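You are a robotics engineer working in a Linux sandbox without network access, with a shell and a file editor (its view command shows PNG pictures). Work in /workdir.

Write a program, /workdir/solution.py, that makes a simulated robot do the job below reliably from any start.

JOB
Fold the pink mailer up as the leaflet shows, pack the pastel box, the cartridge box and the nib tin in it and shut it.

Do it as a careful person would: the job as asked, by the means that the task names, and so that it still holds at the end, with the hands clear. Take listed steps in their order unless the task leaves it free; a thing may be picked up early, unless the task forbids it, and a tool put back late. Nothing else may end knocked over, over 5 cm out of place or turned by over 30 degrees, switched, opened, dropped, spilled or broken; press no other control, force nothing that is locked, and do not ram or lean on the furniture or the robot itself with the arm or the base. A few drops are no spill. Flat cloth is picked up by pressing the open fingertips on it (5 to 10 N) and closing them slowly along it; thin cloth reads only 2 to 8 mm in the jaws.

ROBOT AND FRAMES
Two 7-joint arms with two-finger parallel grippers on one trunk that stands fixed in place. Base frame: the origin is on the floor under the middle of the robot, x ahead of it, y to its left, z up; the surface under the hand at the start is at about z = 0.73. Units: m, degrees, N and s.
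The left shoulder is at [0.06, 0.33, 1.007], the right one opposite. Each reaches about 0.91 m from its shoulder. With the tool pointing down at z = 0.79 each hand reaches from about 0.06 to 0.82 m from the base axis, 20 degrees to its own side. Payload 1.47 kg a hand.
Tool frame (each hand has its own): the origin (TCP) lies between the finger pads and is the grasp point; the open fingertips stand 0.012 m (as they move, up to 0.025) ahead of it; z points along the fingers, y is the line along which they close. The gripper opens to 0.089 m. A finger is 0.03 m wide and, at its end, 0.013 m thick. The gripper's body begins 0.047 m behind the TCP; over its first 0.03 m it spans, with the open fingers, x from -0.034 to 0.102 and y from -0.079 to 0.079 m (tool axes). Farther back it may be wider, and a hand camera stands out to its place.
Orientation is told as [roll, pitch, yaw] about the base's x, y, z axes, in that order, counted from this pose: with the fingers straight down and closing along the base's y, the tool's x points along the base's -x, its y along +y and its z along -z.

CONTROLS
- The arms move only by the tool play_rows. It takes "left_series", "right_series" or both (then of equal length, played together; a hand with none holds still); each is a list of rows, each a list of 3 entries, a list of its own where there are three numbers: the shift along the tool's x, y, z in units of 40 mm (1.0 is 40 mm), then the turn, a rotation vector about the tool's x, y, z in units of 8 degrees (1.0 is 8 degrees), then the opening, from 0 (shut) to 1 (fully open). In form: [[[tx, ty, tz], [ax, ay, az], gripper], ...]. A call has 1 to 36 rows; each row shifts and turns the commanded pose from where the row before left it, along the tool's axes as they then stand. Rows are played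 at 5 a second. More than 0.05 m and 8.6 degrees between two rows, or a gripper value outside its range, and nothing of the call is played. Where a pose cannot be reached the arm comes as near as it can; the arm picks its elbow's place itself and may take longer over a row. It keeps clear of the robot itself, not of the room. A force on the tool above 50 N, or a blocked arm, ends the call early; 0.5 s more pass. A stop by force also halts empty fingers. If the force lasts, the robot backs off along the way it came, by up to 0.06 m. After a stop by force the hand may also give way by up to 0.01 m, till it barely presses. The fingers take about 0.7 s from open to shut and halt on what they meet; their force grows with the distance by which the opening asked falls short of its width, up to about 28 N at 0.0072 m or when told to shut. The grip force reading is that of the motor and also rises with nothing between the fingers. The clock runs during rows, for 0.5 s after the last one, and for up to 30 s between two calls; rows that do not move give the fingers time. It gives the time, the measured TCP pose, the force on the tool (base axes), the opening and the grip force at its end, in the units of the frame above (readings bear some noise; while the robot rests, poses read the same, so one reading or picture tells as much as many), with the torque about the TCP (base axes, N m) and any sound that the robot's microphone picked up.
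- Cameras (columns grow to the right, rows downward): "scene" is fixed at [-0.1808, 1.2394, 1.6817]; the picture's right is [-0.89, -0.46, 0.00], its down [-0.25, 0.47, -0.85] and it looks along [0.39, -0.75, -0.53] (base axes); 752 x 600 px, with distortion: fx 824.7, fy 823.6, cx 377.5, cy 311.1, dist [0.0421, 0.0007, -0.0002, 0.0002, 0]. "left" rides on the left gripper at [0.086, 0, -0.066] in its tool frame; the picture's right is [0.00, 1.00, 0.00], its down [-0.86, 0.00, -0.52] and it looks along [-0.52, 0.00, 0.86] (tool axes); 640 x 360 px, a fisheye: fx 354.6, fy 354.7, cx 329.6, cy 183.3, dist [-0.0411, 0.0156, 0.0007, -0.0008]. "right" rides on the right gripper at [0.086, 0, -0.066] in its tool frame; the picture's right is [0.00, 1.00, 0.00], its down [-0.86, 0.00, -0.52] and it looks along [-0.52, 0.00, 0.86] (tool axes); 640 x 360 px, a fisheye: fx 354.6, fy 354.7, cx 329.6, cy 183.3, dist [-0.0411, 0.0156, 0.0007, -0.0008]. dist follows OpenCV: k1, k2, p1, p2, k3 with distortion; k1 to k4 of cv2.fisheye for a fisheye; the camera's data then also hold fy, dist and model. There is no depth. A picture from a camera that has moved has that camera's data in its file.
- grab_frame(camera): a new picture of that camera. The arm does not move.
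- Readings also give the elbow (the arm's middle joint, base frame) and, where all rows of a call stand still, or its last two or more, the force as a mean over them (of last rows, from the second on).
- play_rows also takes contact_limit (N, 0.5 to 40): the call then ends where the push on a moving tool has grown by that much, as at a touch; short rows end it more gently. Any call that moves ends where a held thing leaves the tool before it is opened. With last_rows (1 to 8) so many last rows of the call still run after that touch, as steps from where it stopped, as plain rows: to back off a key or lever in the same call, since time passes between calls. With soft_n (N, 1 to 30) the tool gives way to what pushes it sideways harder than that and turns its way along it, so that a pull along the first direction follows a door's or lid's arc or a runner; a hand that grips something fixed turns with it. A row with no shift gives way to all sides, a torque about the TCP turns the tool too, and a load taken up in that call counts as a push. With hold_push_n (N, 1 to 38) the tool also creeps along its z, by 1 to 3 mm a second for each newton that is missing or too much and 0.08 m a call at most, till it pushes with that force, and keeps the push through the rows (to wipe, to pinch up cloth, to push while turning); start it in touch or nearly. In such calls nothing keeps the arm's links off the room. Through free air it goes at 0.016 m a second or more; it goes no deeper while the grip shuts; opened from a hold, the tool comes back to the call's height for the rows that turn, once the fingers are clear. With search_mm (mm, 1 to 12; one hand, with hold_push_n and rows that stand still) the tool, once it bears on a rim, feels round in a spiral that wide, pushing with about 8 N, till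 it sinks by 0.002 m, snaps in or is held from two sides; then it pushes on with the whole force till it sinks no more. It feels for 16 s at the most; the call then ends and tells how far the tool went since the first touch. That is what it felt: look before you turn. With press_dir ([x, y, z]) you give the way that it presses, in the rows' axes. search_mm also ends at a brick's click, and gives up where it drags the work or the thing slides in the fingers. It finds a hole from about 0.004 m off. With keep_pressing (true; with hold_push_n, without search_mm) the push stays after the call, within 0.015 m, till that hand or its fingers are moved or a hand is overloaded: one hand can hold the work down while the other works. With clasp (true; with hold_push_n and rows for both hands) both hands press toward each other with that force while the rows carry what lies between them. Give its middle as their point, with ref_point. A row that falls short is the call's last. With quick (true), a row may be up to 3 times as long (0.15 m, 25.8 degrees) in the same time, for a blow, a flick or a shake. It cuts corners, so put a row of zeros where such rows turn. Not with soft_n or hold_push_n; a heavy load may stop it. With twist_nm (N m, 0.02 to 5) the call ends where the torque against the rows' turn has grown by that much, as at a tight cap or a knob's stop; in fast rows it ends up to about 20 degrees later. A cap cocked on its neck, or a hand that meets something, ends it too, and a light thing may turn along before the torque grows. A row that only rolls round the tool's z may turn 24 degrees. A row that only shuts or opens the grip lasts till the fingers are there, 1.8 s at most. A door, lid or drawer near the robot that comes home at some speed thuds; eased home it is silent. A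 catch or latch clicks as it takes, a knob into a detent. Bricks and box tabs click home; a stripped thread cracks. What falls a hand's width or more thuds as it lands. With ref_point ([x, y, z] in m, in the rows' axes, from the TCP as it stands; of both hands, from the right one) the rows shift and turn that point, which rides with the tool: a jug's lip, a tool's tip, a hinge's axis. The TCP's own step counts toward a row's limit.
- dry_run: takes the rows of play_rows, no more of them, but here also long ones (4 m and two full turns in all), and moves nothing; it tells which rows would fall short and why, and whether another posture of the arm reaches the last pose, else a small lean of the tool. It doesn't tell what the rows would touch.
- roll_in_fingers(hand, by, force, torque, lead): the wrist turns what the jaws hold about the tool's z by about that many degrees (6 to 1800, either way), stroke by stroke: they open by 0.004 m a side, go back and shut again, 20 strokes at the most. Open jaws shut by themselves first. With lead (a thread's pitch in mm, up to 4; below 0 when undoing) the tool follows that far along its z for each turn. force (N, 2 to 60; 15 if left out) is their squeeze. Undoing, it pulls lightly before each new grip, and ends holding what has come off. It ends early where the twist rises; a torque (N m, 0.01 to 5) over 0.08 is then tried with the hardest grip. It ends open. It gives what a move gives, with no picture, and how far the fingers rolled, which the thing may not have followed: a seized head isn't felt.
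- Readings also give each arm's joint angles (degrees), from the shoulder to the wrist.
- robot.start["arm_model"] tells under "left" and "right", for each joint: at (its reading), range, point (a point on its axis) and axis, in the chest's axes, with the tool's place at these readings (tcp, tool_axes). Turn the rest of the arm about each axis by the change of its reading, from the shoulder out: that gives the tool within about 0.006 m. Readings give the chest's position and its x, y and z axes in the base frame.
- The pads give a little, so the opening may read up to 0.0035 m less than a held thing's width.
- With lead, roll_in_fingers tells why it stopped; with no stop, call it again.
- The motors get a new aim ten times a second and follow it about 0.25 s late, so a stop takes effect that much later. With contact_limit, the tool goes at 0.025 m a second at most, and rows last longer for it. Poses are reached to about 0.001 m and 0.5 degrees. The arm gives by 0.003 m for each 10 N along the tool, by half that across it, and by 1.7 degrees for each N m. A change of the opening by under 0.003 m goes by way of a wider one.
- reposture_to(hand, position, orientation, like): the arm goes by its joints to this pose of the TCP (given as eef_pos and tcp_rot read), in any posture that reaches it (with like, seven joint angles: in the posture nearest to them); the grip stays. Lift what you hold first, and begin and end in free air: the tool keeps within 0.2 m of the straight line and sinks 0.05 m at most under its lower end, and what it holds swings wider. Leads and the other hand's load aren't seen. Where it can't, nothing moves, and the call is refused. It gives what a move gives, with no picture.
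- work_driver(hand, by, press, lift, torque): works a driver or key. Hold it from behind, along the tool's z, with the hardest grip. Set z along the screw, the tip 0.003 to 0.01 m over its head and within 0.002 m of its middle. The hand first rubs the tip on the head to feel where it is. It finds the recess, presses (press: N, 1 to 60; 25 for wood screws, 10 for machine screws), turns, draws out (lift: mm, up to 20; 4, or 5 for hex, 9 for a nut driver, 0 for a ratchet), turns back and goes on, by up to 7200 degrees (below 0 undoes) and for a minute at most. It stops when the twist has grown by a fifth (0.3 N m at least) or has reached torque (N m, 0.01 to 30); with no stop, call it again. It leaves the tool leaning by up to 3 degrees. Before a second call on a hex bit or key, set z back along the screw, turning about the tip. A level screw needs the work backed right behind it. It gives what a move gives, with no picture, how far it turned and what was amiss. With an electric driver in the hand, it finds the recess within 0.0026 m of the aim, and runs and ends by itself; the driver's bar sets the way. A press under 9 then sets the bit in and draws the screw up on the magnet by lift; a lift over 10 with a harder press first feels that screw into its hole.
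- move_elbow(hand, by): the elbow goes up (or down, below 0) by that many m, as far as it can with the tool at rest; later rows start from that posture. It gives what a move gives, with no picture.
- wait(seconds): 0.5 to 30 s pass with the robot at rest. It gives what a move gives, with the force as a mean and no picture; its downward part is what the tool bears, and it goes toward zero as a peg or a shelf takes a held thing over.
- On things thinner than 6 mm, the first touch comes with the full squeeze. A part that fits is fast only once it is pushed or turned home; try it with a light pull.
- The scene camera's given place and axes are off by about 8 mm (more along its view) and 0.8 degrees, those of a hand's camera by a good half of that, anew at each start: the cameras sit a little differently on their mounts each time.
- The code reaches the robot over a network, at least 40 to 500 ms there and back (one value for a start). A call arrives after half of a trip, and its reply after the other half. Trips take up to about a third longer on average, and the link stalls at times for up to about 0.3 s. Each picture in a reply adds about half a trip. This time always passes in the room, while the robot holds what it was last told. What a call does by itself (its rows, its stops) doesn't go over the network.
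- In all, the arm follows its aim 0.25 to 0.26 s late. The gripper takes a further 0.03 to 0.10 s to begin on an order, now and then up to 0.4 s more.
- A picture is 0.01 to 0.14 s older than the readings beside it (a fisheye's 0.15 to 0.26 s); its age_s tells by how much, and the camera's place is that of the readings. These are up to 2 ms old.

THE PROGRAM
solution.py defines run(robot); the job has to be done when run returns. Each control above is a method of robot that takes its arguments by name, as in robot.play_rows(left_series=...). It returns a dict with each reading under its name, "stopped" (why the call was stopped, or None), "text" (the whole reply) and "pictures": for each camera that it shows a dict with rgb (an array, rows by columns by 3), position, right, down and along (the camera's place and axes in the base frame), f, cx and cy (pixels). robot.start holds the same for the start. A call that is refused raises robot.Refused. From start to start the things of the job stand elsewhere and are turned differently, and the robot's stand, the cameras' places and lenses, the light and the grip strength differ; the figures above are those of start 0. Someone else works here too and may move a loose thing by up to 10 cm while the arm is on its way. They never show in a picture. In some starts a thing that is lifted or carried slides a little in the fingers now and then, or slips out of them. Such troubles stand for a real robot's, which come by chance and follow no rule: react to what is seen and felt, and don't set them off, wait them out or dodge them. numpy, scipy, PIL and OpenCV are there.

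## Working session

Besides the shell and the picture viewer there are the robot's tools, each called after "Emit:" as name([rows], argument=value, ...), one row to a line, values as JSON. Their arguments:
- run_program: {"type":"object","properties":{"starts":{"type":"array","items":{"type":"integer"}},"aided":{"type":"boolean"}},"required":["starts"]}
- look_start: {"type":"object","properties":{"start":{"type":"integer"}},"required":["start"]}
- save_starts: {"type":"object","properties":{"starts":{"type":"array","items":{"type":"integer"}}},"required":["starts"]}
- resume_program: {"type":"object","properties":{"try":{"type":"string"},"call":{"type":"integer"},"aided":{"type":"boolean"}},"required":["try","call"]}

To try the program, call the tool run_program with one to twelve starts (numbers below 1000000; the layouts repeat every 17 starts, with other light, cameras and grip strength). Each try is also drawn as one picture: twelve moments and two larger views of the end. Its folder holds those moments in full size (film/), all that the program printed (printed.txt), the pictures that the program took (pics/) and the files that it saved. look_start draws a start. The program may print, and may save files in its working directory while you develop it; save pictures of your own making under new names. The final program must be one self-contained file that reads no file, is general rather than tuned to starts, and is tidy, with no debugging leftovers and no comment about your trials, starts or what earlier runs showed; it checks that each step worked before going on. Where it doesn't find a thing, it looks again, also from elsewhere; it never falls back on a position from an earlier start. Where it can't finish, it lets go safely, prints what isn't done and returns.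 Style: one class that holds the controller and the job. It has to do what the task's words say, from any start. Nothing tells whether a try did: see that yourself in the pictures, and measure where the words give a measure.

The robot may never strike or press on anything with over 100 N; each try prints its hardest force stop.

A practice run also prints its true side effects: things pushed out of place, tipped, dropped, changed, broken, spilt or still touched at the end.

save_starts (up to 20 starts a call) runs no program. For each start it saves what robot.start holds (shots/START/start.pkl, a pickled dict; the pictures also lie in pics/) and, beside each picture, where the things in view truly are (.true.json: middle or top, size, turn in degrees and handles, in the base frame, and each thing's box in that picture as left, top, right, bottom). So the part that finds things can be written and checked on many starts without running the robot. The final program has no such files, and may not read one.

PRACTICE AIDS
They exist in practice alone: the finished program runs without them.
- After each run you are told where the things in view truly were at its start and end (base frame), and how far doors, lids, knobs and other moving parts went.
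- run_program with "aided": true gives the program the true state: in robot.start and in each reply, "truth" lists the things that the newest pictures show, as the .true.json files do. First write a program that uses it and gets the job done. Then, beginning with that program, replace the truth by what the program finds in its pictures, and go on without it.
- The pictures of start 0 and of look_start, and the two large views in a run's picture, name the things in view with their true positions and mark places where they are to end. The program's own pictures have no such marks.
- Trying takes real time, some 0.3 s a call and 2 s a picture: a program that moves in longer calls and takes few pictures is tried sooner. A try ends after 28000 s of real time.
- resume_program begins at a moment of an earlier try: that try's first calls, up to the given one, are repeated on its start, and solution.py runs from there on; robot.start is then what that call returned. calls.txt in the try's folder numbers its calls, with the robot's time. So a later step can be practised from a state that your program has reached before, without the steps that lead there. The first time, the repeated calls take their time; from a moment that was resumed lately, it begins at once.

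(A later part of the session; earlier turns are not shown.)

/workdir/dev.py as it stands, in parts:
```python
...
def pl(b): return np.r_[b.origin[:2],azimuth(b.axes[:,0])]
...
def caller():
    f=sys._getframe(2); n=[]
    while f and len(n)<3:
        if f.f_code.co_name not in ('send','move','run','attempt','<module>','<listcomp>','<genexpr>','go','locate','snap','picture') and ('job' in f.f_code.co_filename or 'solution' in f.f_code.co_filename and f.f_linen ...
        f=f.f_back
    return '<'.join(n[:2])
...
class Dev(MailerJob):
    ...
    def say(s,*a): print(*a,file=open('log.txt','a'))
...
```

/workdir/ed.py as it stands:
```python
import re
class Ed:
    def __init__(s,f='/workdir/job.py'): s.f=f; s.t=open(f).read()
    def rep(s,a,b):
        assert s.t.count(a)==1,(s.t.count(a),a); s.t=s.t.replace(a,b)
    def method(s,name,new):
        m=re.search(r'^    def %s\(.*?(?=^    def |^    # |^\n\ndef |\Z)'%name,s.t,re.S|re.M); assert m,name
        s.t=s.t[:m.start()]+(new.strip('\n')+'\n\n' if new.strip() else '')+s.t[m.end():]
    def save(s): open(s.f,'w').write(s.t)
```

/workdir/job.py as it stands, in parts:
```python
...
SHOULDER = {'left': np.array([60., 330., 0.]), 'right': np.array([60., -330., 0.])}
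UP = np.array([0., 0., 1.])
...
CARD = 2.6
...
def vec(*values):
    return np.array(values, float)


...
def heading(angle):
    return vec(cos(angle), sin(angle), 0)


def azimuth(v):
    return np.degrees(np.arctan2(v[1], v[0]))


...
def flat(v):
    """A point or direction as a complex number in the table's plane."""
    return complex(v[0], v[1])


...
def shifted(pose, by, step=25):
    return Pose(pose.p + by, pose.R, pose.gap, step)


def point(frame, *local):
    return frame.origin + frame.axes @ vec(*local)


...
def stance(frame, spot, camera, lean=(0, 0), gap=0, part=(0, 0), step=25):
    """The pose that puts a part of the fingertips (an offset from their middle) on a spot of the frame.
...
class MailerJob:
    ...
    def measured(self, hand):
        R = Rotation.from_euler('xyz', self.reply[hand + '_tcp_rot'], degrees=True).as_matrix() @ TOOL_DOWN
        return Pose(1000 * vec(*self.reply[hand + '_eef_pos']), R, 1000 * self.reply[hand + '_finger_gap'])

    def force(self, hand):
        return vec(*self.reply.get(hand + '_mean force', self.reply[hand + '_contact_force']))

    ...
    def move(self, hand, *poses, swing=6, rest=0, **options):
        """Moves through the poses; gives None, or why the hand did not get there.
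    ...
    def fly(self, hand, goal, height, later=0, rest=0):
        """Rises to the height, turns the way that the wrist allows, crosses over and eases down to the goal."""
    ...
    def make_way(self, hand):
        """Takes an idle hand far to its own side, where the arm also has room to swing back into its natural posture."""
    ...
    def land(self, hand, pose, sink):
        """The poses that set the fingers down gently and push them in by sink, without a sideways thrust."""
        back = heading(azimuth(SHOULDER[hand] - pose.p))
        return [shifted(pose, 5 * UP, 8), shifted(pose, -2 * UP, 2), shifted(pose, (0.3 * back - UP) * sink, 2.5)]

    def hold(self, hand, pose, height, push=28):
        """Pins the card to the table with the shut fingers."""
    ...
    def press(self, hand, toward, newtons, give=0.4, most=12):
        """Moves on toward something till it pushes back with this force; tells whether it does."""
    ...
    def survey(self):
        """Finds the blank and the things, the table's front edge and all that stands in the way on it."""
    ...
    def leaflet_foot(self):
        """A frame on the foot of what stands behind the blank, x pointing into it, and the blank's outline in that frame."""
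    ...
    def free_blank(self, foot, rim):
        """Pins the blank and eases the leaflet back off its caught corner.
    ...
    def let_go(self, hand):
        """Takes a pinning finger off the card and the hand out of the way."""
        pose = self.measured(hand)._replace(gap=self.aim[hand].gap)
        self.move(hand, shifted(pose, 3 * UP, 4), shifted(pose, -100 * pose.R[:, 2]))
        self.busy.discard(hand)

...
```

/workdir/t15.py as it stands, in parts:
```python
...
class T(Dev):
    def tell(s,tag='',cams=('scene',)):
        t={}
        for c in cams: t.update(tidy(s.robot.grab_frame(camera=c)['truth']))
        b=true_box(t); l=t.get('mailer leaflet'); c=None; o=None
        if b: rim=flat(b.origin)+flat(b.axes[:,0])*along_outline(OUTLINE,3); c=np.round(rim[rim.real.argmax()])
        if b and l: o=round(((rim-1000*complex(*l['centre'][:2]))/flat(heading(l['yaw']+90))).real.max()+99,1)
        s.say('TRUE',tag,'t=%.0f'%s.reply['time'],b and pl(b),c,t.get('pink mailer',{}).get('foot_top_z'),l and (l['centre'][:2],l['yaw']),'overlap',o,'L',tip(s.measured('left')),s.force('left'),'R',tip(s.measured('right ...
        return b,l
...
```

```bash
cd /workdir && sed -n 1130,1450p job.py; cat dev.py; cat t15.py t16.py
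```

```text
        self.move(hand, pose._replace(gap=0, step=4), pose, pose, pose, shifted(pose, 70 * UP),
                  shifted(pose, self.half(hand).axes @ vec(110, 0, 100), 40))
        self.busy.discard(hand)

    def jaws(self, hand, x, y, z, gap, lean=0, step=10):
        """The slanted jaws over a side wall, told by the inner fingertip."""
        half = self.half(hand)
        pose = stance(half, (x, y, z), 90, (0, -np.interp(lean, (0, 20), (42, 36))), gap, (-gap / 2, 0))
        return swung(pose, Frame(point(half, x, y, z), half.axes), -lean, step)

    def astride(self, hand, z, gap, step=10):
        return self.jaws(hand, 85.5 - gap / 2, 28, z, gap, step=step)

    def roll_side(self, hand):
        """Sweeps the inner wall over with one finger, while the other comes down behind the outer wall."""
        self.fly(hand, self.jaws(hand, 180, 4, 76, 54, 32), 110)
        sweep = ((140, 4, 76, 54, 32), (112, 4, 84, 54, 32), (68, 4, 86, 54, 32), (53, 4, 72, 50, 22), (50, 6, 56, 45, 10),
                 (51, 12, 46, 40))
        self.move(hand, *(self.jaws(hand, *stop) for stop in sweep), rest=1)

    def latch_side(self, hand):
        """Squeezes both walls upright, then presses on the fold with the palm till the tab snaps into its slot."""
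        half = self.half(hand)
        self.roll_side(hand)
        self.move(hand, *(self.jaws(hand, 91 - gap, 28, 29, gap) for gap in (29, 24, 20, 16)), self.astride(hand, 29, 11),
                  self.astride(hand, 29, 2), rest=3)
        self.move(hand, *[self.astride(hand, 29, 8.5)] * 3)
        clicks = self.clicks
        for z in (13, 10, 7, 4, 2, 0):
            self.move(hand, self.jaws(hand, 80, 28, z, 8.5, step=2.5), rest=1)
            if self.clicks > clicks or self.force(hand)[2] > 40:
                break
        self.move(hand, self.astride(hand, 22, 24), self.astride(hand, 30, 24), self.jaws(hand, 74, -10, 105, 24, step=25),
                  self.jaws(hand, 180, -20, 200, 24, step=45))
        self.home(hand, stance(half, (250, 0, 230), 0, gap=24))
        self.folds.update(zip((hand + ' outer wall', hand + ' wall top', hand + ' inner wall'),
                              (90, 83, 97) if self.clicks > clicks else (55, 37, 73)))

    def hold_side(self, hand):
        """Holds the box by a finished side wall."""
        self.busy.add(hand)
        def jaws(z, gap, step=14):
            return stance(self.half(hand), (84.5, -22, z), -90, (0, -14), gap, step=step)
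        self.fly(hand, shifted(jaws(100, 34), 110 * self.half(hand).axes[:, 0]), 110)
        self.move(hand, jaws(80, 34, 35), jaws(30, 34), jaws(30, 20), jaws(30, 0), rest=3)
        self.move(hand, jaws(28, 0, 2))
        require(abs(self.measured(hand).gap - 9.5) < 3, f'the {hand} wall is not in the fingers')

    def lid(self, hand):
        """The frame of the standing lid: z runs up from the foot of the back wall, y points out of its back."""
        half = self.half(hand)
        return Frame(point(half, 0, 49, CARD / 2), half.axes @ turn((1, 0, 0), -LID_LEAN))

    def from_side(self, hand, camera):
        """Lays the tool over, beside the lid."""
        self.home(hand, stance(self.half(hand), (240, 40, 230), camera))
        self.move(hand, stance(self.lid(hand), (170, -8, 180), camera, (78, 0), 44), swing=12, quick=True)

    def fold_tuck(self, hand):
        """Rolls the tuck flap over by its side edge: not far, since its spring is what holds the lid shut."""
        lid = self.lid(hand)
        crease = Frame(point(lid, 0, CARD / 2, 149.5), lid.axes[:, [2, 0, 1]] * (1, 1, -1))

        def jaws(x, gap, angle, y=0):
            return swung(stance(lid, (x, y, 176.5), 0, (78, 0), gap), crease, angle)
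        for y in (-9, -30, 12):
            self.move(hand, jaws(130, 76, 0, y), jaws(100, 76, 0, y), jaws(54, 76, 0, y), jaws(54, 48, 0, y), jaws(54, 20, 0, y / 2),
                      jaws(54, 0, 0), rest=4)
            if self.measured(hand).gap > CARD / 2:
                break
            self.move(hand, jaws(130, 0, 0))
        require(self.measured(hand).gap > CARD / 2, 'the tuck flap is not in the fingers')
        self.move(hand, *(jaws(54, 0, angle) for angle in range(7, 113, 7)), swing=7.5, rest=1)
        self.move(hand, jaws(54, 0, 70), *[jaws(54, 24, 62)] * 2, jaws(135, 24, 62), swing=7.5)
        self.move(hand, *(stance(lid, (170, 0, 170), camera, (78, 0), 24, step=40) for camera in (0, 90, 180)), swing=20, quick=True)
        self.folds['tuck'] = 58

    def fold_wing(self, hand):
        """Sweeps a wing round with the front finger, then squeezes it flat against the lid."""
        lid = self.lid(hand)

        def jaws(x, y, gap=0, z=96):
            return stance(lid, (77.3 + x, y + 7 + gap / 2, z), 180, (78, 0), gap, step=10)
        sweep = ((33, -15), (29, -35), (20, -40), (10, -40), (8, -40, 20), (8, -40, 38), (-8, -40, 38), (-22, -34, 30), (-30, -26, 21),
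                 (-30, -16, 10), (-30, -8.3))
        for _ in range(3):
            self.move(hand, jaws(90, 10)._replace(step=25), jaws(34, 10)._replace(step=25))
            self.move(hand, *(jaws(*stop) for stop in sweep), rest=6)
            doubled = self.measured(hand).gap > 1.7 * CARD
            self.move(hand, jaws(-28, -24, 20), jaws(-10, -36, 32), jaws(30, -36, 32), jaws(90, -36, 32, 130)._replace(step=25))
            if doubled:
                self.folds[hand + ' wing'] = 94
                return
        raise RuntimeError(f'the {hand} wing would not fold')

    def stand_up(self, hand):
        self.move(hand, stance(self.lid(hand), (190, 0, 200), 180, (78, 0), self.aim[hand].gap))
        self.home(hand, stance(self.half(hand), (250, 0, 230), 0))

    def pin_side(self, hand):
        """Holds the box down by the top of a side wall, clear of the lid's way."""
        self.hold(hand, stance(self.half(hand), (88.5, 0, 57.5), 0, (20, 0), 56, (-9, 0)), 190, 26)

    def shut_lid(self, hand):
        """The back finger pushes the lid down; on the way the front one bends the tuck in past the front wall.

        Tells whether the lid went right down.
        """
        half = self.half(hand)

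        def on_lid(angle, off=0):
            return complex(48, 56.3) + complex(52.5, -CARD / 2 - off) * np.exp(1j * np.radians(90 + angle))

        def jaws(angle, lean, gap, off=0, step=8):
            back = on_lid(angle, off)
            return stance(half, (25, back.real, back.imag), 0, (-3, -lean), gap, (0, gap / 2), step)

        def astride(angle, fold):
            span = (42 + complex(28, -CARD / 2) * np.exp(1j * np.radians(fold)) + CARD / 2 * 1j) * np.exp(1j * np.radians(angle - 90))
            return jaws(angle, np.angle(span, True), abs(span))
        start = jaws(-6, -20, 86, 14)
        self.fly(hand, shifted(start, -60 * start.R[:, 2]), 210)
        self.move(hand, start._replace(step=20), *(jaws(angle, -20, 86) for angle in (-4, 10, 24)), jaws(38, -27, 86),
                  jaws(52, -30, 86), jaws(52, -26, 62), rest=3)
        self.move(hand, *(astride(*stop) for stop in ((52, 58), (52, 72), (52, 86), (53, 100), (55, 108))), rest=2)
        self.move(hand, astride(62, 110), astride(70, 110), rest=1)
        self.move(hand, jaws(71, 11, 50), jaws(76, 0, 58), jaws(84, -8, 62), jaws(90, -8, 62, step=4), rest=1)
        self.press(hand, -UP, 8)
        down = tip(self.measured(hand))[2] < self.table.origin[2] + 64

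        def front(y, z, step):
            return stance(half, (25, y, z), 0, (-3, -14), 62, (0, -31), step)
        self.move(hand, jaws(90, -8, 62, 5, 4), front(-72, 60, 10), front(-70, 47, 6), front(-50.5, 47, 4), rest=1)
        self.move(hand, front(-62, 52, 6), front(-62, 130, 25))
        self.folds.update({'lid': 90, 'tuck': 88, 'front wall': 89, 'back wall': 90})
        return down

    # The job

    def attempt(self, hand, action, crease, least, y=-70, remedy=None):
        """Repeats a fold till the pictures show its crease at the least angle or more."""
        for again in range(4):
            if again and remedy:
                remedy(hand)
            action(hand)
            self.locate(hand, [crease], y)
            if self.folds[crease] >= least:
                return
        raise RuntimeError(f'the {crease} would not stay folded')

    def bring_box(self, x):
        goal = inner(self.table, x, self.bench.imag, -90)
        for _ in range(3):
            if np.linalg.norm(goal.origin - self.box.origin) < 25 and abs(wrap(azimuth(self.box.axes[:, 0]) + 90)) < 5:
                return
            self.slide_box('right', goal)
            self.locate('right')
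        raise RuntimeError('the mailer could not be slid to where the hands have room')

    def prepare(self):
        for tries in range(4):
            self.survey()
            foot, rim = self.leaflet_foot()
            if rim.real.max() < 8:
                break
            require(tries < 3, 'the blank is caught under the leaflet')
            self.free_blank(foot, rim)
        self.choose_site()
        self.clear_site()
        self.place_blank()
        self.calibrate(self.site, 220)
        for hand in HANDS:
            self.limber(hand, 40)

    def fold_front(self):
        self.locate('right')
        self.pin_floor('left', 59, 25, (24, 5), 12)
        self.locate('right')
        self.attempt('right', self.raise_front, 'front wall', 78)
        self.let_go('left')
        self.locate('left')
        self.bring_box(min(self.bench.real, self.edge + 160))

    def fold_back(self):
        self.pin_floor('left', 59, 25, (24, 5), 12)
        for tries in range(3):
            self.locate('right')
            if self.pinch_ear('right'):
                break
            self.release_ear('right')
            require(tries < 2, 'the back wall could not be taken by its ear')
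        self.let_go('left')
        self.hold('left', stance(self.half('left'), (172, 0, CARD), 0, (12, 0)), 110)
        self.crank_back('right', (0, 90), (45, 90), (70, 50), (85, 0), (100, -22), (125, -32), (157, -37))
        self.dwell(28)
        self.crank_back('right', (157, -37), (125, -30), (100, -12), (94, -5))
        self.release_ear('right')
        self.folds.update({'back wall': 88, 'lid': 0, 'right back ear': -6, 'left back ear': -18})
        self.locate('right', ['back wall'])
        require(self.folds['back wall'] > 70, 'the back wall would not stay up')
        self.let_go('left')
        self.locate('left')
        self.bring_box(self.bench.real)

    def fold_ears(self, hand):
        self.pin_floor(OTHER[hand])
        self.locate(hand)
        self.attempt(hand, self.fold_back_ear, hand + ' back ear', 65)
        self.attempt(hand, self.fold_front_ear, hand + ' front ear', 65, 40)
        if hand == 'right':
            self.let_go('left')
            self.locate('left')

    def fold_side(self, hand):
        if hand == 'left':
            self.square_back(hand)
        else:
            self.pin_floor('left')
        self.locate(hand)
        self.attempt(hand, self.raise_side, hand + ' outer wall', 22)
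        self.attempt(hand, self.latch_side, hand + ' outer wall', 78, remedy=self.square_ends)
        self.let_go(OTHER[hand])
        self.locate(OTHER[hand])

    def fold_lid_flaps(self):
        for hand in HANDS:
            self.hold_side(OTHER[hand])
            self.locate(hand)
            self.from_side(hand, 0 if hand == 'left' else 180)
            if hand == 'left':
                self.fold_tuck(hand)
            self.fold_wing(hand)
            self.unclamp(OTHER[hand])
            self.stand_up(hand)
            self.locate(hand)

    def steady_box(self):
        """Makes sure that the right hand holds the mailer down, and that its place is known."""
        if 'right' in self.busy and self.force('right')[2] < 12:
            self.let_go('right')
        if 'right' not in self.busy:
            self.locate('left')
            self.pin_side('right')
            self.locate('left')

    def pack_thing(self, name, x, rise, slide=0):
        """Sets a thing into the mailer, clear of the tuck flap's way; gives the x of its left side there."""
        length, width, _ = THINGS[name]
        for _ in range(6):
            self.steady_box()
            self.reckon_room(name)
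            frame, grip, _ = self.packing_grip(name)
            if not self.pick('left', name, frame, grip, 185):
                continue
            self.stow(name, grip, x, rise, slide)
            middle = self.packed_at(name)
            for _ in range(2):
                if middle is not None and middle[1] - length / 2 < -39:
                    self.drag_back(name, middle[0], length / 2 - 33 - middle[1])
                    middle = self.packed_at(name)
            if middle is not None:
                del self.things[name]
                return middle[0] - width / 2
            self.things[name] = self.seek(name, flat(point(self.box, -200, 0, 0)))
        raise RuntimeError(f'the {name} could not be packed')

    def pack(self):
        """Lays the things side by side, clear of the wings' way.

        The fingers have no room between them, so they stay above the neighbour: the pastel box pushes the cartridge box
        to the right with its lower edge.
        """
        x = min(self.pack_thing('cartridge box', 20, 0.5), 4) - 30
        side = self.pack_thing('pastel box', x, 11, 3 - x)
        self.pack_thing('nib tin', max(side - 23, -46), 13.5, 2.5)

    def shut(self):
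        for _ in range(3):
            self.steady_box()
            self.locate('left')
            down = self.shut_lid('left')
            self.let_go('right')
            self.locate('right', ['lid'])
            if self.folds['lid'] > 60:
                break
        require(down and self.folds['lid'] > 80, 'the lid would not shut')

    def steps(self):
        return [('laying the blank out', self.prepare), ('the front wall', self.fold_front), ('the back wall', self.fold_back),
                ('the right ears', self.fold_ears, 'right'), ('the left ears', self.fold_ears, 'left'),
                ('the left wall', self.fold_side, 'left'), ('the right wall', self.fold_side, 'right'),
                ('the tuck flap and wings', self.fold_lid_flaps), ('packing', self.pack), ('shutting the lid', self.shut)]

    def withdraw(self):
        """Sets down what is held, opens the fingers and draws both hands back."""
        for hand in HANDS:
            if self.load.pop(hand, None):
                self.move(hand, shifted(self.aim[hand], -140 * UP, 5), contact_limit=5)
            pose = self.measured(hand)
            pose = pose._replace(gap=min(OPEN, pose.gap + 14))
            if tip(pose)[2] < self.table.origin[2] + 200:
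                self.move(hand, pose, pose, shifted(pose, -100 * pose.R[:, 2], 15))

    def work(self):
        steps = self.steps()
        for number, (_, step, *arguments) in enumerate(steps):
            try:
                step(*arguments)
            except (RuntimeError, self.robot.Refused) as trouble:
                self.withdraw()
                print(f'Stopped: {trouble}. Not done: {", ".join(step[0] for step in steps[number:])}.')
                return
        print('The mailer is folded, packed and shut.')


def run(robot):
    MailerJob(robot).work()
import os,sys,pickle,time,traceback
from job import *
np.set_printoptions(precision=1,suppress=True,linewidth=200)
PIV={'front wall':(0,-49),'back wall':(0,49),'right outer wall':(88,0),'left outer wall':(-88,0)}
FLATPIV={'lid':((0,104),['back wall']),'tuck':((0,198.5),['back wall','lid']),'right inner wall':((150,0),['right outer wall']),'left inner wall':((-150,0),['left outer wall'])}
def plain(v):
    if isinstance(v,dict): return {k:plain(x) for k,x in v.items()}
    if isinstance(v,list): return [plain(x) for x in v]
    return tuple(v) if isinstance(v,Frame) else v
def pack_state(v):
    if isinstance(v,dict): return {k:pack_state(x) for k,x in v.items()}
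    return ['@',type(v).__name__,*v] if isinstance(v,(Frame,Pose)) else v
def unpack_state(v):
    if isinstance(v,dict): return {k:unpack_state(x) for k,x in v.items()}
    return {'Frame':Frame,'Pose':Pose}[v[1]](*v[2:]) if isinstance(v,list) and v and isinstance(v[0],str) and v[0]=='@' else v
def pl(b): return np.r_[b.origin[:2],azimuth(b.axes[:,0])]
def ab(k): return ''.join(w[0] for w in k.split()) if 'wing' not in k else k[0]+'wi'
def tidy(T): return {t['name'].replace('pink mailer ','').replace('lid wing','wing').replace('tuck flap','tuck'):t for t in T}
def true_box(t):
    m=t.get('pink mailer')
    if not m: return None
    A=[(0,0)];Bp=[m['centre'][:2]]
    for k,v in PIV.items():
        if k in t: A.append(v); Bp.append(t[k]['pivot'][:2])
    for k,(v,pre) in FLATPIV.items():
        if k in t and all(p in t and abs(t[p]['now'])<4 for p in pre): A.append(v); Bp.append(t[k]['pivot'][:2])
    A=np.array(A,float); Bp=1000*np.array(Bp); a=A-A.mean(0); b=Bp-Bp.mean(0)
    y0=np.radians(m['yaw']); W=2*60**2
    yaw=np.degrees(np.arctan2((a[:,0]*b[:,1]-a[:,1]*b[:,0]).sum()+W*np.sin(y0),(a*b).sum()+W*np.cos(y0)))
    return Frame(vec(*(Bp.mean(0)-turn(UP,yaw)[:2,:2]@A.mean(0)),730),turn(UP,yaw))
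JOBLINES=sys._getframe().f_lineno-24
def caller():
    f=sys._getframe(2); n=[]
    while f and len(n)<3:
        if f.f_code.co_name not in ('send','move','run','attempt','<module>','<listcomp>','<genexpr>','go','locate','snap','picture') and ('job' in f.f_code.co_filename or 'solution' in f.f_code.co_filename and f.f_lineno<JOBLINES): n.append('%s:%d'%(f.f_code.co_name,f.f_lineno))
        f=f.f_back
    return '<'.join(n[:2])
class Spy:
    def __init__(s,robot): s.r=robot; s.n=0; s.start=robot.start; s.Refused=robot.Refused; s.last=None
    def __getattr__(s,k):
        def call(**kw):
            s.n+=1; s.last=getattr(s.r,k)(**kw); return s.last
        return call
class Dev(MailerJob):
    OVERRIDE=False; FINE=False
    def __init__(s,robot):
        if 'left_eef_pos' not in robot.start: robot.start=robot.wait(seconds=0.5)
        super().__init__(Spy(robot)); s.stage=0; s.truth={}; s.looks=[]; s.wall=time.time()
        best=None
        for f in (os.listdir('/workdir/aims') if s.reply['time']>0 else []):
            if not f.startswith('k'): continue
            v=np.array(f[1:-4].split('_'),float)
            d=np.abs(v[1:]-s.key()[1:]).max()+abs(v[0]-s.key()[0])*0.3
            if d<3 and (best is None or d<best[0]): best=(d,f)
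        if best and s.reply['time']>0:
            s.__dict__.update(unpack_state(pickle.load(open('/workdir/aims/'+best[1],'rb')))); s.robot.n=s.calls; print('restored %.1f'%best[0],s.stage)
    def key(s): return np.r_[s.reply['time'],[1000*v for h in HANDS for v in s.reply[h+'_eef_pos']]]
    def say(s,*a): print(*a,file=open('log.txt','a'))
    def mark(s,tag):
        s.reply=s.robot.wait(seconds=0.5); s.calls=s.robot.n
        pickle.dump(pack_state({k:v for k,v in s.__dict__.items() if k not in('robot','reply','looks','wall','debug','room')}),open('/workdir/aims/k'+'_'.join('%.1f'%v for v in s.key())+'.pkl','wb'))
        s.say('MARK',tag,'call',s.robot.n,'t',s.reply['time'],'wall %.0f'%(time.time()-s.wall))
    def log(s,h,trouble=None):
        notes=' '.join(l for l in s.reply['text'].split('\n') if l and not l.startswith(('time','left_','right_','chest','left joints','right joints','stops so far')))
        c=caller()
        if trouble or 'sound' in notes or 'click' in notes or 'heard' in notes: s.say('! ',s.robot.n,h,c,notes[:200])
        m=s.measured(h); a=s.aim[h]; F=s.box or s.table
        s.say(f'  {s.robot.n} {h[0]} t={s.reply["time"]:.0f} {c} tip={(tip(m)-F.origin)@F.axes} err={(m.p-a.p)@F.axes} F={s.force(h)@F.axes} gap={m.gap:.1f} q={[round(v) for v in s.reply[h+"_joint angles"]]} el={1000*s.reply[h+"_elbow"][2]:.0f} oF={s.force(OTHER[h])@F.axes}')
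    def send(s,h,path,**kw):
        if s.FINE and 'shut_lid' in caller() and 'fly' not in caller() and len(path)>4:
            for k in range(0,len(path),4):
                t=super().send(h,path[k:k+4],**kw); s.log(h,t)
                if t:
                    s.reply['text']=re.sub(r'row (\d+)',lambda m:'row %d'%(int(m[1])+k),s.reply['text']); return t
                if 'shut_lid' in caller() and tip(s.aim[h])[2]<730+125: s.peek('lid',('right',))
            return t
        t=super().send(h,path,**kw); s.log(h,t); return t
    def home(s,h,p): super().home(h,p); s.log(h,s.reply['stopped'])
    def picture(s,h):
        p=super().picture(h); s.truth=tidy(s.robot.last.get('truth',[]))
        s.looks.append(dict(n=s.robot.n,hand=h,box=s.box,folds=dict(s.folds),mount=s.mount,wood=dict(s.wood),truth=s.truth,by=caller(),things=dict(s.things)))
        pickle.dump(plain(s.looks),open('looks.pkl','wb')); return p
    def peek(s,tag,cams=('scene',)):
        t={}
        for c in cams: t.update(tidy(s.robot.grab_frame(camera=c).get('truth',[])))
        b=true_box(t); m=t.get('pink mailer',{})
        for k,pan in (('back wall','lid'),):
            if k not in t and pan in t and b: v=(1000*vec(*t[pan]['pivot'])-b.origin)@b.axes; t[k]={'now':np.degrees(np.arctan2(v[2]-1.3,v[1]-49))}
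        l='PEEK %d %s %s tilt %s '%(s.robot.n,tag,b and pl(b),m.get('tilt'))+' '.join('%s=%.0f'%(ab(k),t[k]['now']) for k in PANELS if abs(t.get(k,{}).get('now',0))>2)
        s.say(l)
    def fit(s,sittings,*a,**kw):
        q=super().fit(sittings,*a,**kw); t=true_box(s.truth)
        e=np.r_[(s.box.origin-t.origin)@t.axes[:,:2],wrap(pl(s.box)[2]-pl(t)[2])] if t else None
        ang=' '.join('%s=%s/%s'%(ab(k),'%.0f'%s.folds[k] if k in s.folds else '','%.0f'%s.truth[k]['now'] if k in s.truth else '') for k in PANELS if k in s.folds or abs(s.truth.get(k,{}).get('now',0))>2)
        s.say('SEE',s.robot.n,sittings[-1][1][-1].hand[0],caller(),pl(s.box),'err',e,'q=%.2f/%.1f'%q,ang)
        return q
    def locate(s,h,*a,**kw):
        try: super().locate(h,*a,**kw)
        except RuntimeError:
            if not(s.OVERRIDE and s.truth): raise
            s.say('!  LOST')
        t=true_box(s.truth)
        if s.OVERRIDE and t:
            if np.linalg.norm(s.box.origin-t.origin)>4 or abs(wrap(pl(s.box)[2]-pl(t)[2]))>2.5: s.say('!  OVERRIDE'); s.box=t
            for k,v in s.truth.items():
                if k in s.folds and abs(s.folds[k]-v['now'])>18: s.say('!  FOLD',k,round(s.folds[k]),v['now']); s.folds[k]=v['now']
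    def set_down(s,h,frame,size,grip,*a):
        t=tidy(s.robot.grab_frame(camera=h).get('truth',[])) if s.truth else {}
        for k in THINGS:
            if THINGS[k]==size and k in t:
                m=s.measured(h); want=s.grip_pose(frame,size,grip,size[1]-12)
                s.say('INHAND',s.robot.n,k,'off',((1000*vec(*t[k]['centre'])-m.p)@m.R-(point(frame,0,0,size[2]/2)-want.p)@want.R),'yaw',round(wrap(2*(t[k]['yaw']-azimuth(frame.axes[:,0])))/2),'tilt',t[k]['tilt'])
        super().set_down(h,frame,size,grip,*a)
    def find_thing(s,pictures,name,*a):
        f=super().find_thing(pictures,name,*a); t=s.truth.get(name)
        if 'packed_at' in caller() and s.truth: s.say('ALL',*['%s %s yaw %.0f tilt %s;'%(k[:3],(1000*vec(*s.truth[k]['centre'])-s.box.origin)@s.box.axes,wrap(2*(s.truth[k]['yaw']-pl(s.box)[2]-90))/2,s.truth[k]['tilt']) for k in THINGS if k in s.truth and np.linalg.norm(1000*vec(*s.truth[k]['centre'])-s.box.origin)<100])
        s.say('THING',s.robot.n,name,caller(),f and pl(f),'%.2f'%s.debug,t and (t['centre'],t['yaw'],t['tilt'])); return f
    def push_blank(s,*a):
        super().push_blank(*a); s.say('PUSH',a,pl(s.box))
    def go(s,until=99):
        S=s.steps()
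        try:
            while s.stage<min(until,len(S)):
                _,f,*a=S[s.stage]; f(*a); s.stage+=1; s.mark('after %s %s'%(f.__name__,a))
            s.peek('end',('scene','right')); print('DONE',s.stage)
        except Exception as e:
            s.say('! ',traceback.format_exc()); print('FAILED',S[s.stage][0],repr(e)[:200]); s.robot.grab_frame(camera='scene'); s.withdraw()
from dev import *
FOOT={16:714,3:754,5:866}
class T(Dev):
    def tell(s,tag='',cams=('scene',)):
        t={}
        for c in cams: t.update(tidy(s.robot.grab_frame(camera=c)['truth']))
        b=true_box(t); l=t.get('mailer leaflet'); c=None; o=None
        if b: rim=flat(b.origin)+flat(b.axes[:,0])*along_outline(OUTLINE,3); c=np.round(rim[rim.real.argmax()])
        if b and l: o=round(((rim-1000*complex(*l['centre'][:2]))/flat(heading(l['yaw']+90))).real.max()+99,1)
        s.say('TRUE',tag,'t=%.0f'%s.reply['time'],b and pl(b),c,t.get('pink mailer',{}).get('foot_top_z'),l and (l['centre'][:2],l['yaw']),'overlap',o,'L',tip(s.measured('left')),s.force('left'),'R',tip(s.measured('right')),s.force('right'))
        return b,l
    def test(s):
        for h in HANDS: s.make_way(h)
        s.box,l=s.tell(); assert s.box
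        foot={555:714,592:754,637:866}[min((555,592,637),key=lambda x:abs(x-s.box.origin[0]))]
        rim=flat(s.box.origin)+flat(s.box.axes[:,0])*along_outline(OUTLINE,3); corner=rim[rim.real>rim.real.max()-6].mean()
        spots=np.array([flat(point(s.box,x,y,0)) for x in range(-70,71,5) for y in range(-34,35,4)])
        pin=spots[(abs(spots.imag-corner.imag)+0.2*abs(corner.real-spots.real-230)).argmin()]
        out=azimuth(SHOULDER['left']-vec(pin.real,pin.imag,0)); lean=24
        s.hold('left',stance(s.table,(pin.real,pin.imag,CARD),out,lean*heading(out)[:2],4,15*heading(out)[:2]),110,38)
        s.box=s.tell('pinned')[0] or s.box
        rim=flat(s.box.origin)+flat(s.box.axes[:,0])*along_outline(OUTLINE,3); corner=rim[rim.real>rim.real.max()-6].mean()
        way=(corner-pin)/abs(corner-pin); z=40
        face=pin+way*(foot+z*0.754-pin.real)/way.real; out=-135; lean=np.interp(abs(face-flat(SHOULDER['right'])),(700,880),(25,42))
        s.say('TRUE plan',pin,corner,face,lean)
        pose=stance(s.table,(face.real,face.imag,z),out,lean*heading(out)[:2])
        way=vec(way.real,way.imag,0)
        s.fly('right',shifted(pose,-45*way+25*UP),150)
        s.move('right',shifted(pose,-22*way,10),rest=1)
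        gone=-22
        for k in range(24):
            push=-s.force('right')@way
            gone+=np.clip((22-push)/3,-2,4)
            s.move('right',shifted(pose,gone*way,2),rest=3)
            if k%2: s.tell('%.0f'%gone)
            if (tip(s.measured('right'))-tip(pose))@way>30: break
        s.move('right',shifted(pose,-40*way+40*UP,10)); s.make_way('right'); s.let_go('left'); s.make_way('left'); s.tell('end',('scene','right'))
from t15 import *
class U(T):
    on=False
    def send(s,h,path,**kw):
        t=super().send(h,path,**kw)
        if s.on and (h=='right' or 'free_blank' in caller().split('<')[0]):
            s.k+=1
            if s.k%5==0: s.tell()
            if s.k>75: s.on=False; raise RuntimeError('enough')
        return t
    def test(s):
        s.survey(); foot,rim=s.leaflet_foot(); s.say('TRUE foot',pl(foot),rim.real.max().round(1))
        s.on=True; s.k=0
        try: s.free_blank(foot,rim)
        except RuntimeError as e:
            print(e); s.move('right',shifted(s.aim['right'],vec(-40,0,40),10)); s.let_go('left')
        s.on=False
        s.make_way('left'); s.make_way('right'); s.tell('end',('scene','right'))
```

```bash
cd /workdir && grep "^TRUE\|^!" runs/140_start16/log.txt | cut -c1-230; grep "^TRUE\|^!" runs/140_start3/log.txt | cut -c1-230 | head -24
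```

```text
TRUE foot [714.  -91.3   0. ] 20.0
TRUE  t=72 [ 568.9 -220.1   48.3] (736-97j) [0.73, 0.735] ([0.813, -0.188], -90.0) overlap 21.6 L [ 463.9 -102.6  738.4] [-2.2  4.6 35.6] R [719.4 -90.  763.5] [0. 0. 0.]
TRUE  t=87 [ 572.1 -220.8   48.8] (738-97j) [0.73, 0.735] ([0.816, -0.184], -90.0) overlap 20.8 L [ 465.2 -103.1  738.5] [-1.7  3.4 37.8] R [726.8 -88.9 763.6] [-6.4  0.5  2.5]
TRUE  t=100 [ 576.1 -221.8   49.2] (741-97j) [0.73, 0.735] ([0.82, -0.181], -91.0) overlap 18.5 L [ 466.8 -104.2  738.8] [ 0.6  0.6 35.4] R [732.3 -87.5 764.3] [-7.7  0.9  4. ]
TRUE  t=115 [ 580.8 -223.1   49.8] (744-96j) [0.73, 0.735] ([0.824, -0.177], -92.0) overlap 16.6 L [ 468.8 -104.7  738.7] [ 2.8 -0.7 35.2] R [738.2 -85.8 764. ] [-10.    1.7   4. ]
TRUE  t=130 [ 584.8 -224.5   50.1] (748-97j) [0.73, 0.735] ([0.828, -0.174], -93.0) overlap 14.8 L [ 469.7 -104.9  738.6] [ 3.  -0.1 37.9] R [744.  -86.1 764.9] [-9.5  1.2  4.5]
TRUE  t=144 [ 588.8 -226.1   50.2] (751-98j) [0.73, 0.735] ([0.833, -0.173], -94.0) overlap 12.4 L [ 470.8 -105.1  738.8] [ 4.4 -0.4 37. ] R [749.4 -86.4 765.2] [-10.2   1.9   5.1]
TRUE  t=157 [ 592.5 -229.3   50.1] (755-102j) [0.73, 0.735] ([0.837, -0.174], -95.0) overlap 11.4 L [ 471.1 -104.8  738.8] [ 5.1 -0.8 36.6] R [755.  -86.7 765.3] [-11.9   0.6   6. ]
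TRUE  t=170 [ 596.  -232.    50.1] (759-104j) [0.73, 0.735] ([0.841, -0.173], -94.0) overlap 12.2 L [ 471.  -104.7  738.8] [ 4.8 -0.4 36.8] R [757.5 -87.4 765.2] [-13.8  -1.5   7.1]
TRUE  t=183 [ 600.6 -233.1   50.8] (762-104j) [0.73, 0.735] ([0.845, -0.172], -93.0) overlap 12.5 L [ 471.1 -104.8  738.8] [ 5.  -0.9 36.4] R [759.4 -88.1 765.2] [-15.3  -1.8   7.5]
TRUE  t=196 [ 606.1 -233.3   51.7] (765-101j) [0.73, 0.735] ([0.848, -0.173], -91.0) overlap 15.0 L [ 471.3 -105.1  738.8] [ 5.5 -0.9 36.1] R [761.9 -89.3 765.4] [-13.3  -1.9   6.9]
TRUE  t=212 [ 599.4 -233.2   52. ] (758-100j) [0.73, 0.735] ([0.841, -0.17], -91.0) overlap 14.8 L [ 461.6 -103.9  738.8] [12.  -0.6 35.7] R [731.6 -90.2 762.6] [ 0.1  0.1 -0.2]
TRUE  t=226 [ 578.  -233.7   52.2] (736-100j) [0.73, 0.735] ([0.819, -0.166], -90.0) overlap 16.1 L [ 426.9 -102.4  739. ] [19.1  1.4 36.6] R [729.4 -89.2 763. ] [-6.2 -0.7  2. ]
TRUE  t=240 [ 579.2 -234.2   52.4] (737-100j) [0.73, 0.735] ([0.821, -0.164], -92.0) overlap 12.7 L [ 417.6 -102.4  739. ] [15.9  2.2 39.6] R [733.3 -85.7 763.2] [-11.4   0.6   4.6]
TRUE  t=253 [ 582.6 -237.    52.5] (740-103j) [0.73, 0.735] ([0.825, -0.165], -93.0) overlap 10.9 L [ 416.  -102.1  738.8] [13.9  3.2 41.2] R [739.1 -85.1 763.8] [-12.7   0.2   4.9]
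TRUE  t=268 [ 588.1 -241.    52.7] (745-106j) [0.731, 0.736] ([0.83, -0.166], -94.0) overlap 10.0 L [ 413.1 -101.5  738.8] [12.4  3.9 39.6] R [745.6 -86.8 764.6] [-11.7   0.2   5.8]
!  119 left let_go:1009 stopped in row 10 (left hand): the held thing left the tool; the commanded pose is now the measured one
TRUE end t=292 [ 601. -263.   53.] (757-127j) [0.73, 0.735] None overlap None L [ 400.   430.  1009.8] [-0.8  0.8 -0.3] R [ 400.  -430.2 1010.4] [-0.3 -0.4 -0.3]
TRUE foot [ 750.  -196.2   -4. ] 27.3
TRUE  t=72 [614.4 -68.9 130.1] (778-197j) [0.73, 0.735] ([0.854, -0.215], -92.0) overlap 22.3 L [ 500.5 -190.2  738.5] [-4.2  6.6 36.4] R [ 756.  -194.6  762.6] [-0.1 -0.1  0.2]
TRUE  t=84 [615.7 -69.1 130. ] (779-198j) [0.73, 0.735] ([0.855, -0.217], -92.0) overlap 22.2 L [ 501.1 -190.7  738.5] [-2.9  5.3 35.3] R [ 766.1 -195.8  763.1] [-4.9 -0.6  2.9]
TRUE  t=96 [618.3 -68.7 130.2] (782-197j) [0.73, 0.735] ([0.861, -0.217], -90.0) overlap 19.9 L [ 503.3 -191.4  738.5] [-1.2  4.6 36.8] R [ 771.5 -197.1  763.5] [-7.3 -1.6  4.1]
TRUE  t=107 [621.2 -67.5 130.3] (785-196j) [0.73, 0.735] ([0.867, -0.216], -89.0) overlap 17.3 L [ 505.4 -191.6  738.6] [ 1.7  2.7 35.3] R [ 777.1 -197.5  763.5] [-9.6 -1.6  4.6]
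TRUE  t=119 [623.2 -65.  131. ] (788-191j) [0.73, 0.735] ([0.873, -0.213], -87.0) overlap 15.8 L [ 507.1 -191.7  738.9] [ 2.9  3.2 35.8] R [ 783.2 -197.3  763.8] [-10.1  -1.6   5.5]
TRUE  t=130 [625.8 -63.1 131. ] (791-189j) [0.73, 0.735] ([0.879, -0.211], -85.0) overlap 13.5 L [ 508.2 -191.6  738.8] [ 4.9  1.6 35.2] R [ 788.9 -197.3  764. ] [-9.9 -1.6  5.4]
TRUE  t=142 [629.  -60.7 131.3] (795-186j) [0.73, 0.735] ([0.885, -0.209], -84.0) overlap 12.0 L [ 508.9 -192.   738.9] [ 5.2  1.3 35.6] R [ 794.8 -197.   763.8] [-11.1  -1.1   6.1]
!  74 left press:461<free_blank:869 stopped in row 3 (left hand): the arm was blocked; the commanded pose is now the measured one
TRUE  t=154 [634.8 -57.5 131.9] (802-181j) [0.73, 0.735] ([0.893, -0.207], -83.0) overlap 12.0 L [ 510.2 -192.6  739.8] [-0.2  0.1  3.7] R [ 801.1 -197.1  762.4] [-0.2  0.1  0.1]
!  91 left free_blank:865 stopped in row 8 (left hand): the arm was blocked; the commanded pose is now the measured one
TRUE  t=187 [634.  -56.1 132.8] (803-177j) [0.73, 0.735] ([0.892, -0.212], -84.0) overlap 14.4 L [ 505.7 -197.7  740.2] [ 5.4 -1.6 14.9] R [ 766.2 -194.9  762.3] [0.  0.1 0.1]
!  108 left press:461<free_blank:866 stopped in row 4 (left hand): the arm was blocked; the commanded pose is now the measured one
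!  109 left free_blank:865 stopped in row 4 (left hand): the held thing left the tool; the commanded pose is now the measured one
TRUE  t=213 [631.9 -54.8 133.2] (802-174j) [0.73, 0.735] ([0.891, -0.217], -84.0) overlap 14.9 L [ 492.3 -200.   741. ] [ 5.5 -1.2 13.5] R [ 766.3 -194.9  762.3] [ 0.  -0.2  0.2]
TRUE  t=233 [633.1 -53.8 133.3] (803-173j) [0.73, 0.735] ([0.893, -0.221], -84.0) overlap 14.9 L [ 491.5 -201.6  740.7] [-4.   8.1 35.6] R [ 780.  -196.5  762.6] [-0.1 -0.   0. ]
TRUE  t=246 [633.9 -53.1 133.4] (804-172j) [0.73, 0.735] ([0.895, -0.223], -84.0) overlap 14.3 L [ 491.4 -202.7  740.6] [-4.9  9.6 37.9] R [ 792.8 -198.   763.3] [-0.  -0.  -0.2]
TRUE  t=258 [634.3 -52.2 133.7] (805-170j) [0.73, 0.735] ([0.896, -0.226], -83.0) overlap 15.8 L [ 491.1 -203.7  740.8] [ 7.2  0.2 31.7] R [ 766.7 -195.6  762.5] [ 0.1 -0.1  0. ]
!  144 left free_blank:865 stopped in row 8 (left hand): the arm was blocked; the commanded pose is now the measured one
!  145 left press:461<free_blank:866 stopped in row 2 (left hand): the held thing left the tool; the commanded pose is now the measured one
!  146 left press:461<free_blank:866 stopped in row 2 (left hand): the force on the tool passed its limit at 50 N (the readings are from after the stop); the commanded pose is now the measured one
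TRUE  t=289 [628.1 -49.8 133.9] (800-167j) [0.73, 0.735] ([0.892, -0.232], -83.0) overlap 15.1 L [ 476.4 -207.   741.5] [14.7 -1.1 34.4] R [ 766.6 -196.   762.6] [0. 0. 0.]
!  164 left press:461<free_blank:866 stopped in row 3 (left hand): the arm was blocked; the commanded pose is now the measured one
!  165 left free_blank:865 stopped in row 1 (left hand): the held thing left the tool; the commanded pose is now the measured one
```

```bash
cd /workdir && cp job.py job_v10.py && cat > /tmp/e1.py <<'EOF'
from ed import Ed
e=Ed()
e.method('free_blank','''    def free_blank(self, foot, rim):
        """Holds the leaflet back with one finger, while another slowly strokes the blank out from under it."""
        y, way = rim.imag[rim.real > rim.real.max() - 6].mean(), foot.axes[:, 0]
        back = heading(azimuth((SHOULDER['left'] - point(foot, -260, y, 0)) @ foot.axes))
        lean = np.interp(abs(flat(point(foot, 0, y, 0) - SHOULDER['right'])), (720, 820), (28, 42))
        pin = stance(foot, (-260, y, CARD), azimuth(back), 24 * back[:2], 4, 15 * back[:2])

        def on_board(x, step):
            return stance(foot, (x + 30, y, 40), 0, (-lean, -20), part=(15, 0), step=step)
        self.make_way('right')
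        self.hold('left', pin, 110, 32)
        self.fly('right', shifted(on_board(-50, 25), 25 * UP), 150)
        self.move('right', on_board(-16, 10), rest=2)
        for x in range(-14, 20, 2):
            self.move('right', on_board(x, 2), rest=2)
            if self.force('right') @ way < -3:
                break
        self.busy.add('right')
        felt = []
        for _ in range(60):
            self.move('left', shifted(self.aim['left'], -6 * way, 0.3))
            self.press('left', -UP, 32)
            felt.append(-self.force('right') @ way)
            if max(felt) > 8 and max(felt[-2:]) < 4:
                break
            if (pin.p - self.measured('left').p) @ way > 65:
                self.move('left', shifted(self.measured('left')._replace(gap=4), 8 * UP, 6), shifted(pin, 8 * UP),
                          *self.land('left', pin, 8), rest=1)
                self.press('left', -UP, 32)
                felt = []
        self.busy.discard('right')
        self.move('right', shifted(self.aim['right'], 40 * (UP - way), 10))
        self.make_way('right')
        self.let_go('left')
''')
e.save()
EOF
PYTHONPATH=/workdir python3 /tmp/e1.py && cat > t16.py <<'EOF'
from t15 import *
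class U(T):
    on=False
    def send(s,h,path,**kw):
        t=super().send(h,path,**kw)
        if s.on and (h=='left' and 'free_blank' in caller().split('<')[0]):
            s.k+=1
            if s.k%2==0: s.tell()
            if s.k>40: s.on=False; raise RuntimeError('enough')
        return t
    def test(s):
        s.survey(); foot,rim=s.leaflet_foot(); s.say('TRUE foot',pl(foot),rim.real.max().round(1))
        s.on=True; s.k=0
        try: s.free_blank(foot,rim)
        except RuntimeError as e:
            print(e); s.busy.discard('right'); s.move('right',shifted(s.aim['right'],vec(-40,0,40),10)); s.let_go('left')
        s.on=False
        s.make_way('left'); s.make_way('right'); s.tell('end',('scene','right'))
EOF
cat solution.py
```

```text
import sys; sys.path.insert(0,'/workdir')
from t16 import *
def run(robot): U(robot).test()
```

Emit:
run_program(starts=[16], aided=true)

```text
start 16: the program ran to its end; ended at 358 s after 130 calls; force stops 0; side effects: none; picture: runs/141_start16/film.png
truly, at the start (base frame, m): pink mailer middle [0.555, -0.184, 0.733], turned 45.0 degrees; pastel box middle [0.329, 0.118, 0.739], turned 135.0 degrees; pink mailer inside top [0.552, -0.181, 0.734], turned 45.0 degrees; cartridge box middle [0.324, -0.17, 0.738], turned 38.0 degrees; nib tin middle [0.509, 0.168, 0.738], turned 154.0 degrees; pink mailer left wall top middle [0.452, -0.288, 0.733], turned to -0.1 degrees (shut 90.0, open 0.0); pink mailer left inner wall middle [0.43, -0.31, 0.733], turned to 0.2 degrees (shut 90.0, open 0.0); pink mailer left outer wall middle [0.473, -0.266, 0.733], turned to -0.1 degrees (shut 90.0, open 0.0); pink mailer left front ear middle [0.534, -0.312, 0.735], turned to -0.1 degrees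 (shut 90.0, open 0.0); teal art marker cap middle [0.42, 0.239, 0.74], turned 82.0 degrees; pink mailer left back ear middle [0.427, -0.207, 0.732], turned to 0.4 degrees (shut 90.0, open 0.0); yellow art marker cap middle [0.328, 0.236, 0.74], turned 102.0 degrees; orange art marker cap middle [0.436, 0.291, 0.74], turned 89.0 degrees; pink mailer front wall middle [0.609, -0.237, 0.735], turned to -0.1 degrees (shut 90.0, open 0.0); pink mailer left lid wing middle [0.379, -0.146, 0.732], turned to 0.6 degrees (shut 90.0, open 0.0); album spacer middle [0.414, -0.495, 0.747], turned -90.0 degrees
truly, at the end (base frame, m): pink mailer middle [0.577, -0.285, 0.733], turned 51.0 degrees; pastel box middle [0.329, 0.118, 0.739], turned 135.0 degrees; pink mailer inside top [0.574, -0.283, 0.734], turned 51.0 degrees; cartridge box middle [0.31, -0.178, 0.738], turned 31.0 degrees; nib tin middle [0.509, 0.168, 0.738], turned 154.0 degrees; album spacer middle [0.414, -0.495, 0.747], turned -90.0 degrees; album spacer middle [0.37, -0.495, 0.747], turned -90.0 degrees; green art marker cap middle [0.429, 0.396, 0.74], turned 80.0 degrees; marker stand middle [0.4, 0.54, 0.761], turned -90.0 degrees; album spacer middle [0.326, -0.495, 0.747], turned -90.0 degrees; pink mailer left inner wall middle [0.465, -0.422, 0.733], turned to 0.1 degrees (shut 90.0, open 0.0); purple art marker cap middle [0.43, 0.342, 0.74], turned 98.0 degrees; spacer rest middle [0.348, -0.495, 0.738], turned 0.0 degrees; pink art marker cap middle [0.306, 0.392, 0.74], turned 103.0 degrees; pink mailer left wall top middle [0.484, -0.399, 0.733], turned to 0.1 degrees (shut 90.0, open 0.0); album spacer middle [0.282, -0.495, 0.747], turned -90.0 degrees
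truly, parts that move: pink mailer left wall top turns from 90 (shut) to 0 (open) degrees: -0.1 at the start, -0.1 to 0.1 on the way, 0.1 at the end; pink mailer left inner wall turns from 90 (shut) to 0 (open) degrees: 0.2 at the start, 0.1 to 0.2 on the way, 0.1 at the end; pink mailer left outer wall turns from 90 (shut) to 0 (open) degrees: -0.1 at the start, -0.3 to -0 on the way, -0.1 at the end; pink mailer left front ear turns from 90 (shut) to 0 (open) degrees: -0.1 at the start, -0.1 to -0.1 on the way, -0.1 at the end; pink mailer left back ear turns from 90 (shut) to 0 (open) degrees: 0.4 at the start, 0.4 to 0.5 on the way, 0.5 at the end; pink mailer front wall turns from 90 (shut) to 0 (open) degrees: -0.1 at the start, -0.4 to -0 on the way, -0.3 at the end; pink mailer left lid wing turns from 90 (shut) to 0 (open) degrees: 0.6 at the start, 0.4 to 0.6 on the way, 0.5 at the end; pink mailer back wall turns from 90 (shut) to 0 (open) degrees: 0.8 at the start, 0.8 to 1.2 on the way, 1.1 at the end
enough
```

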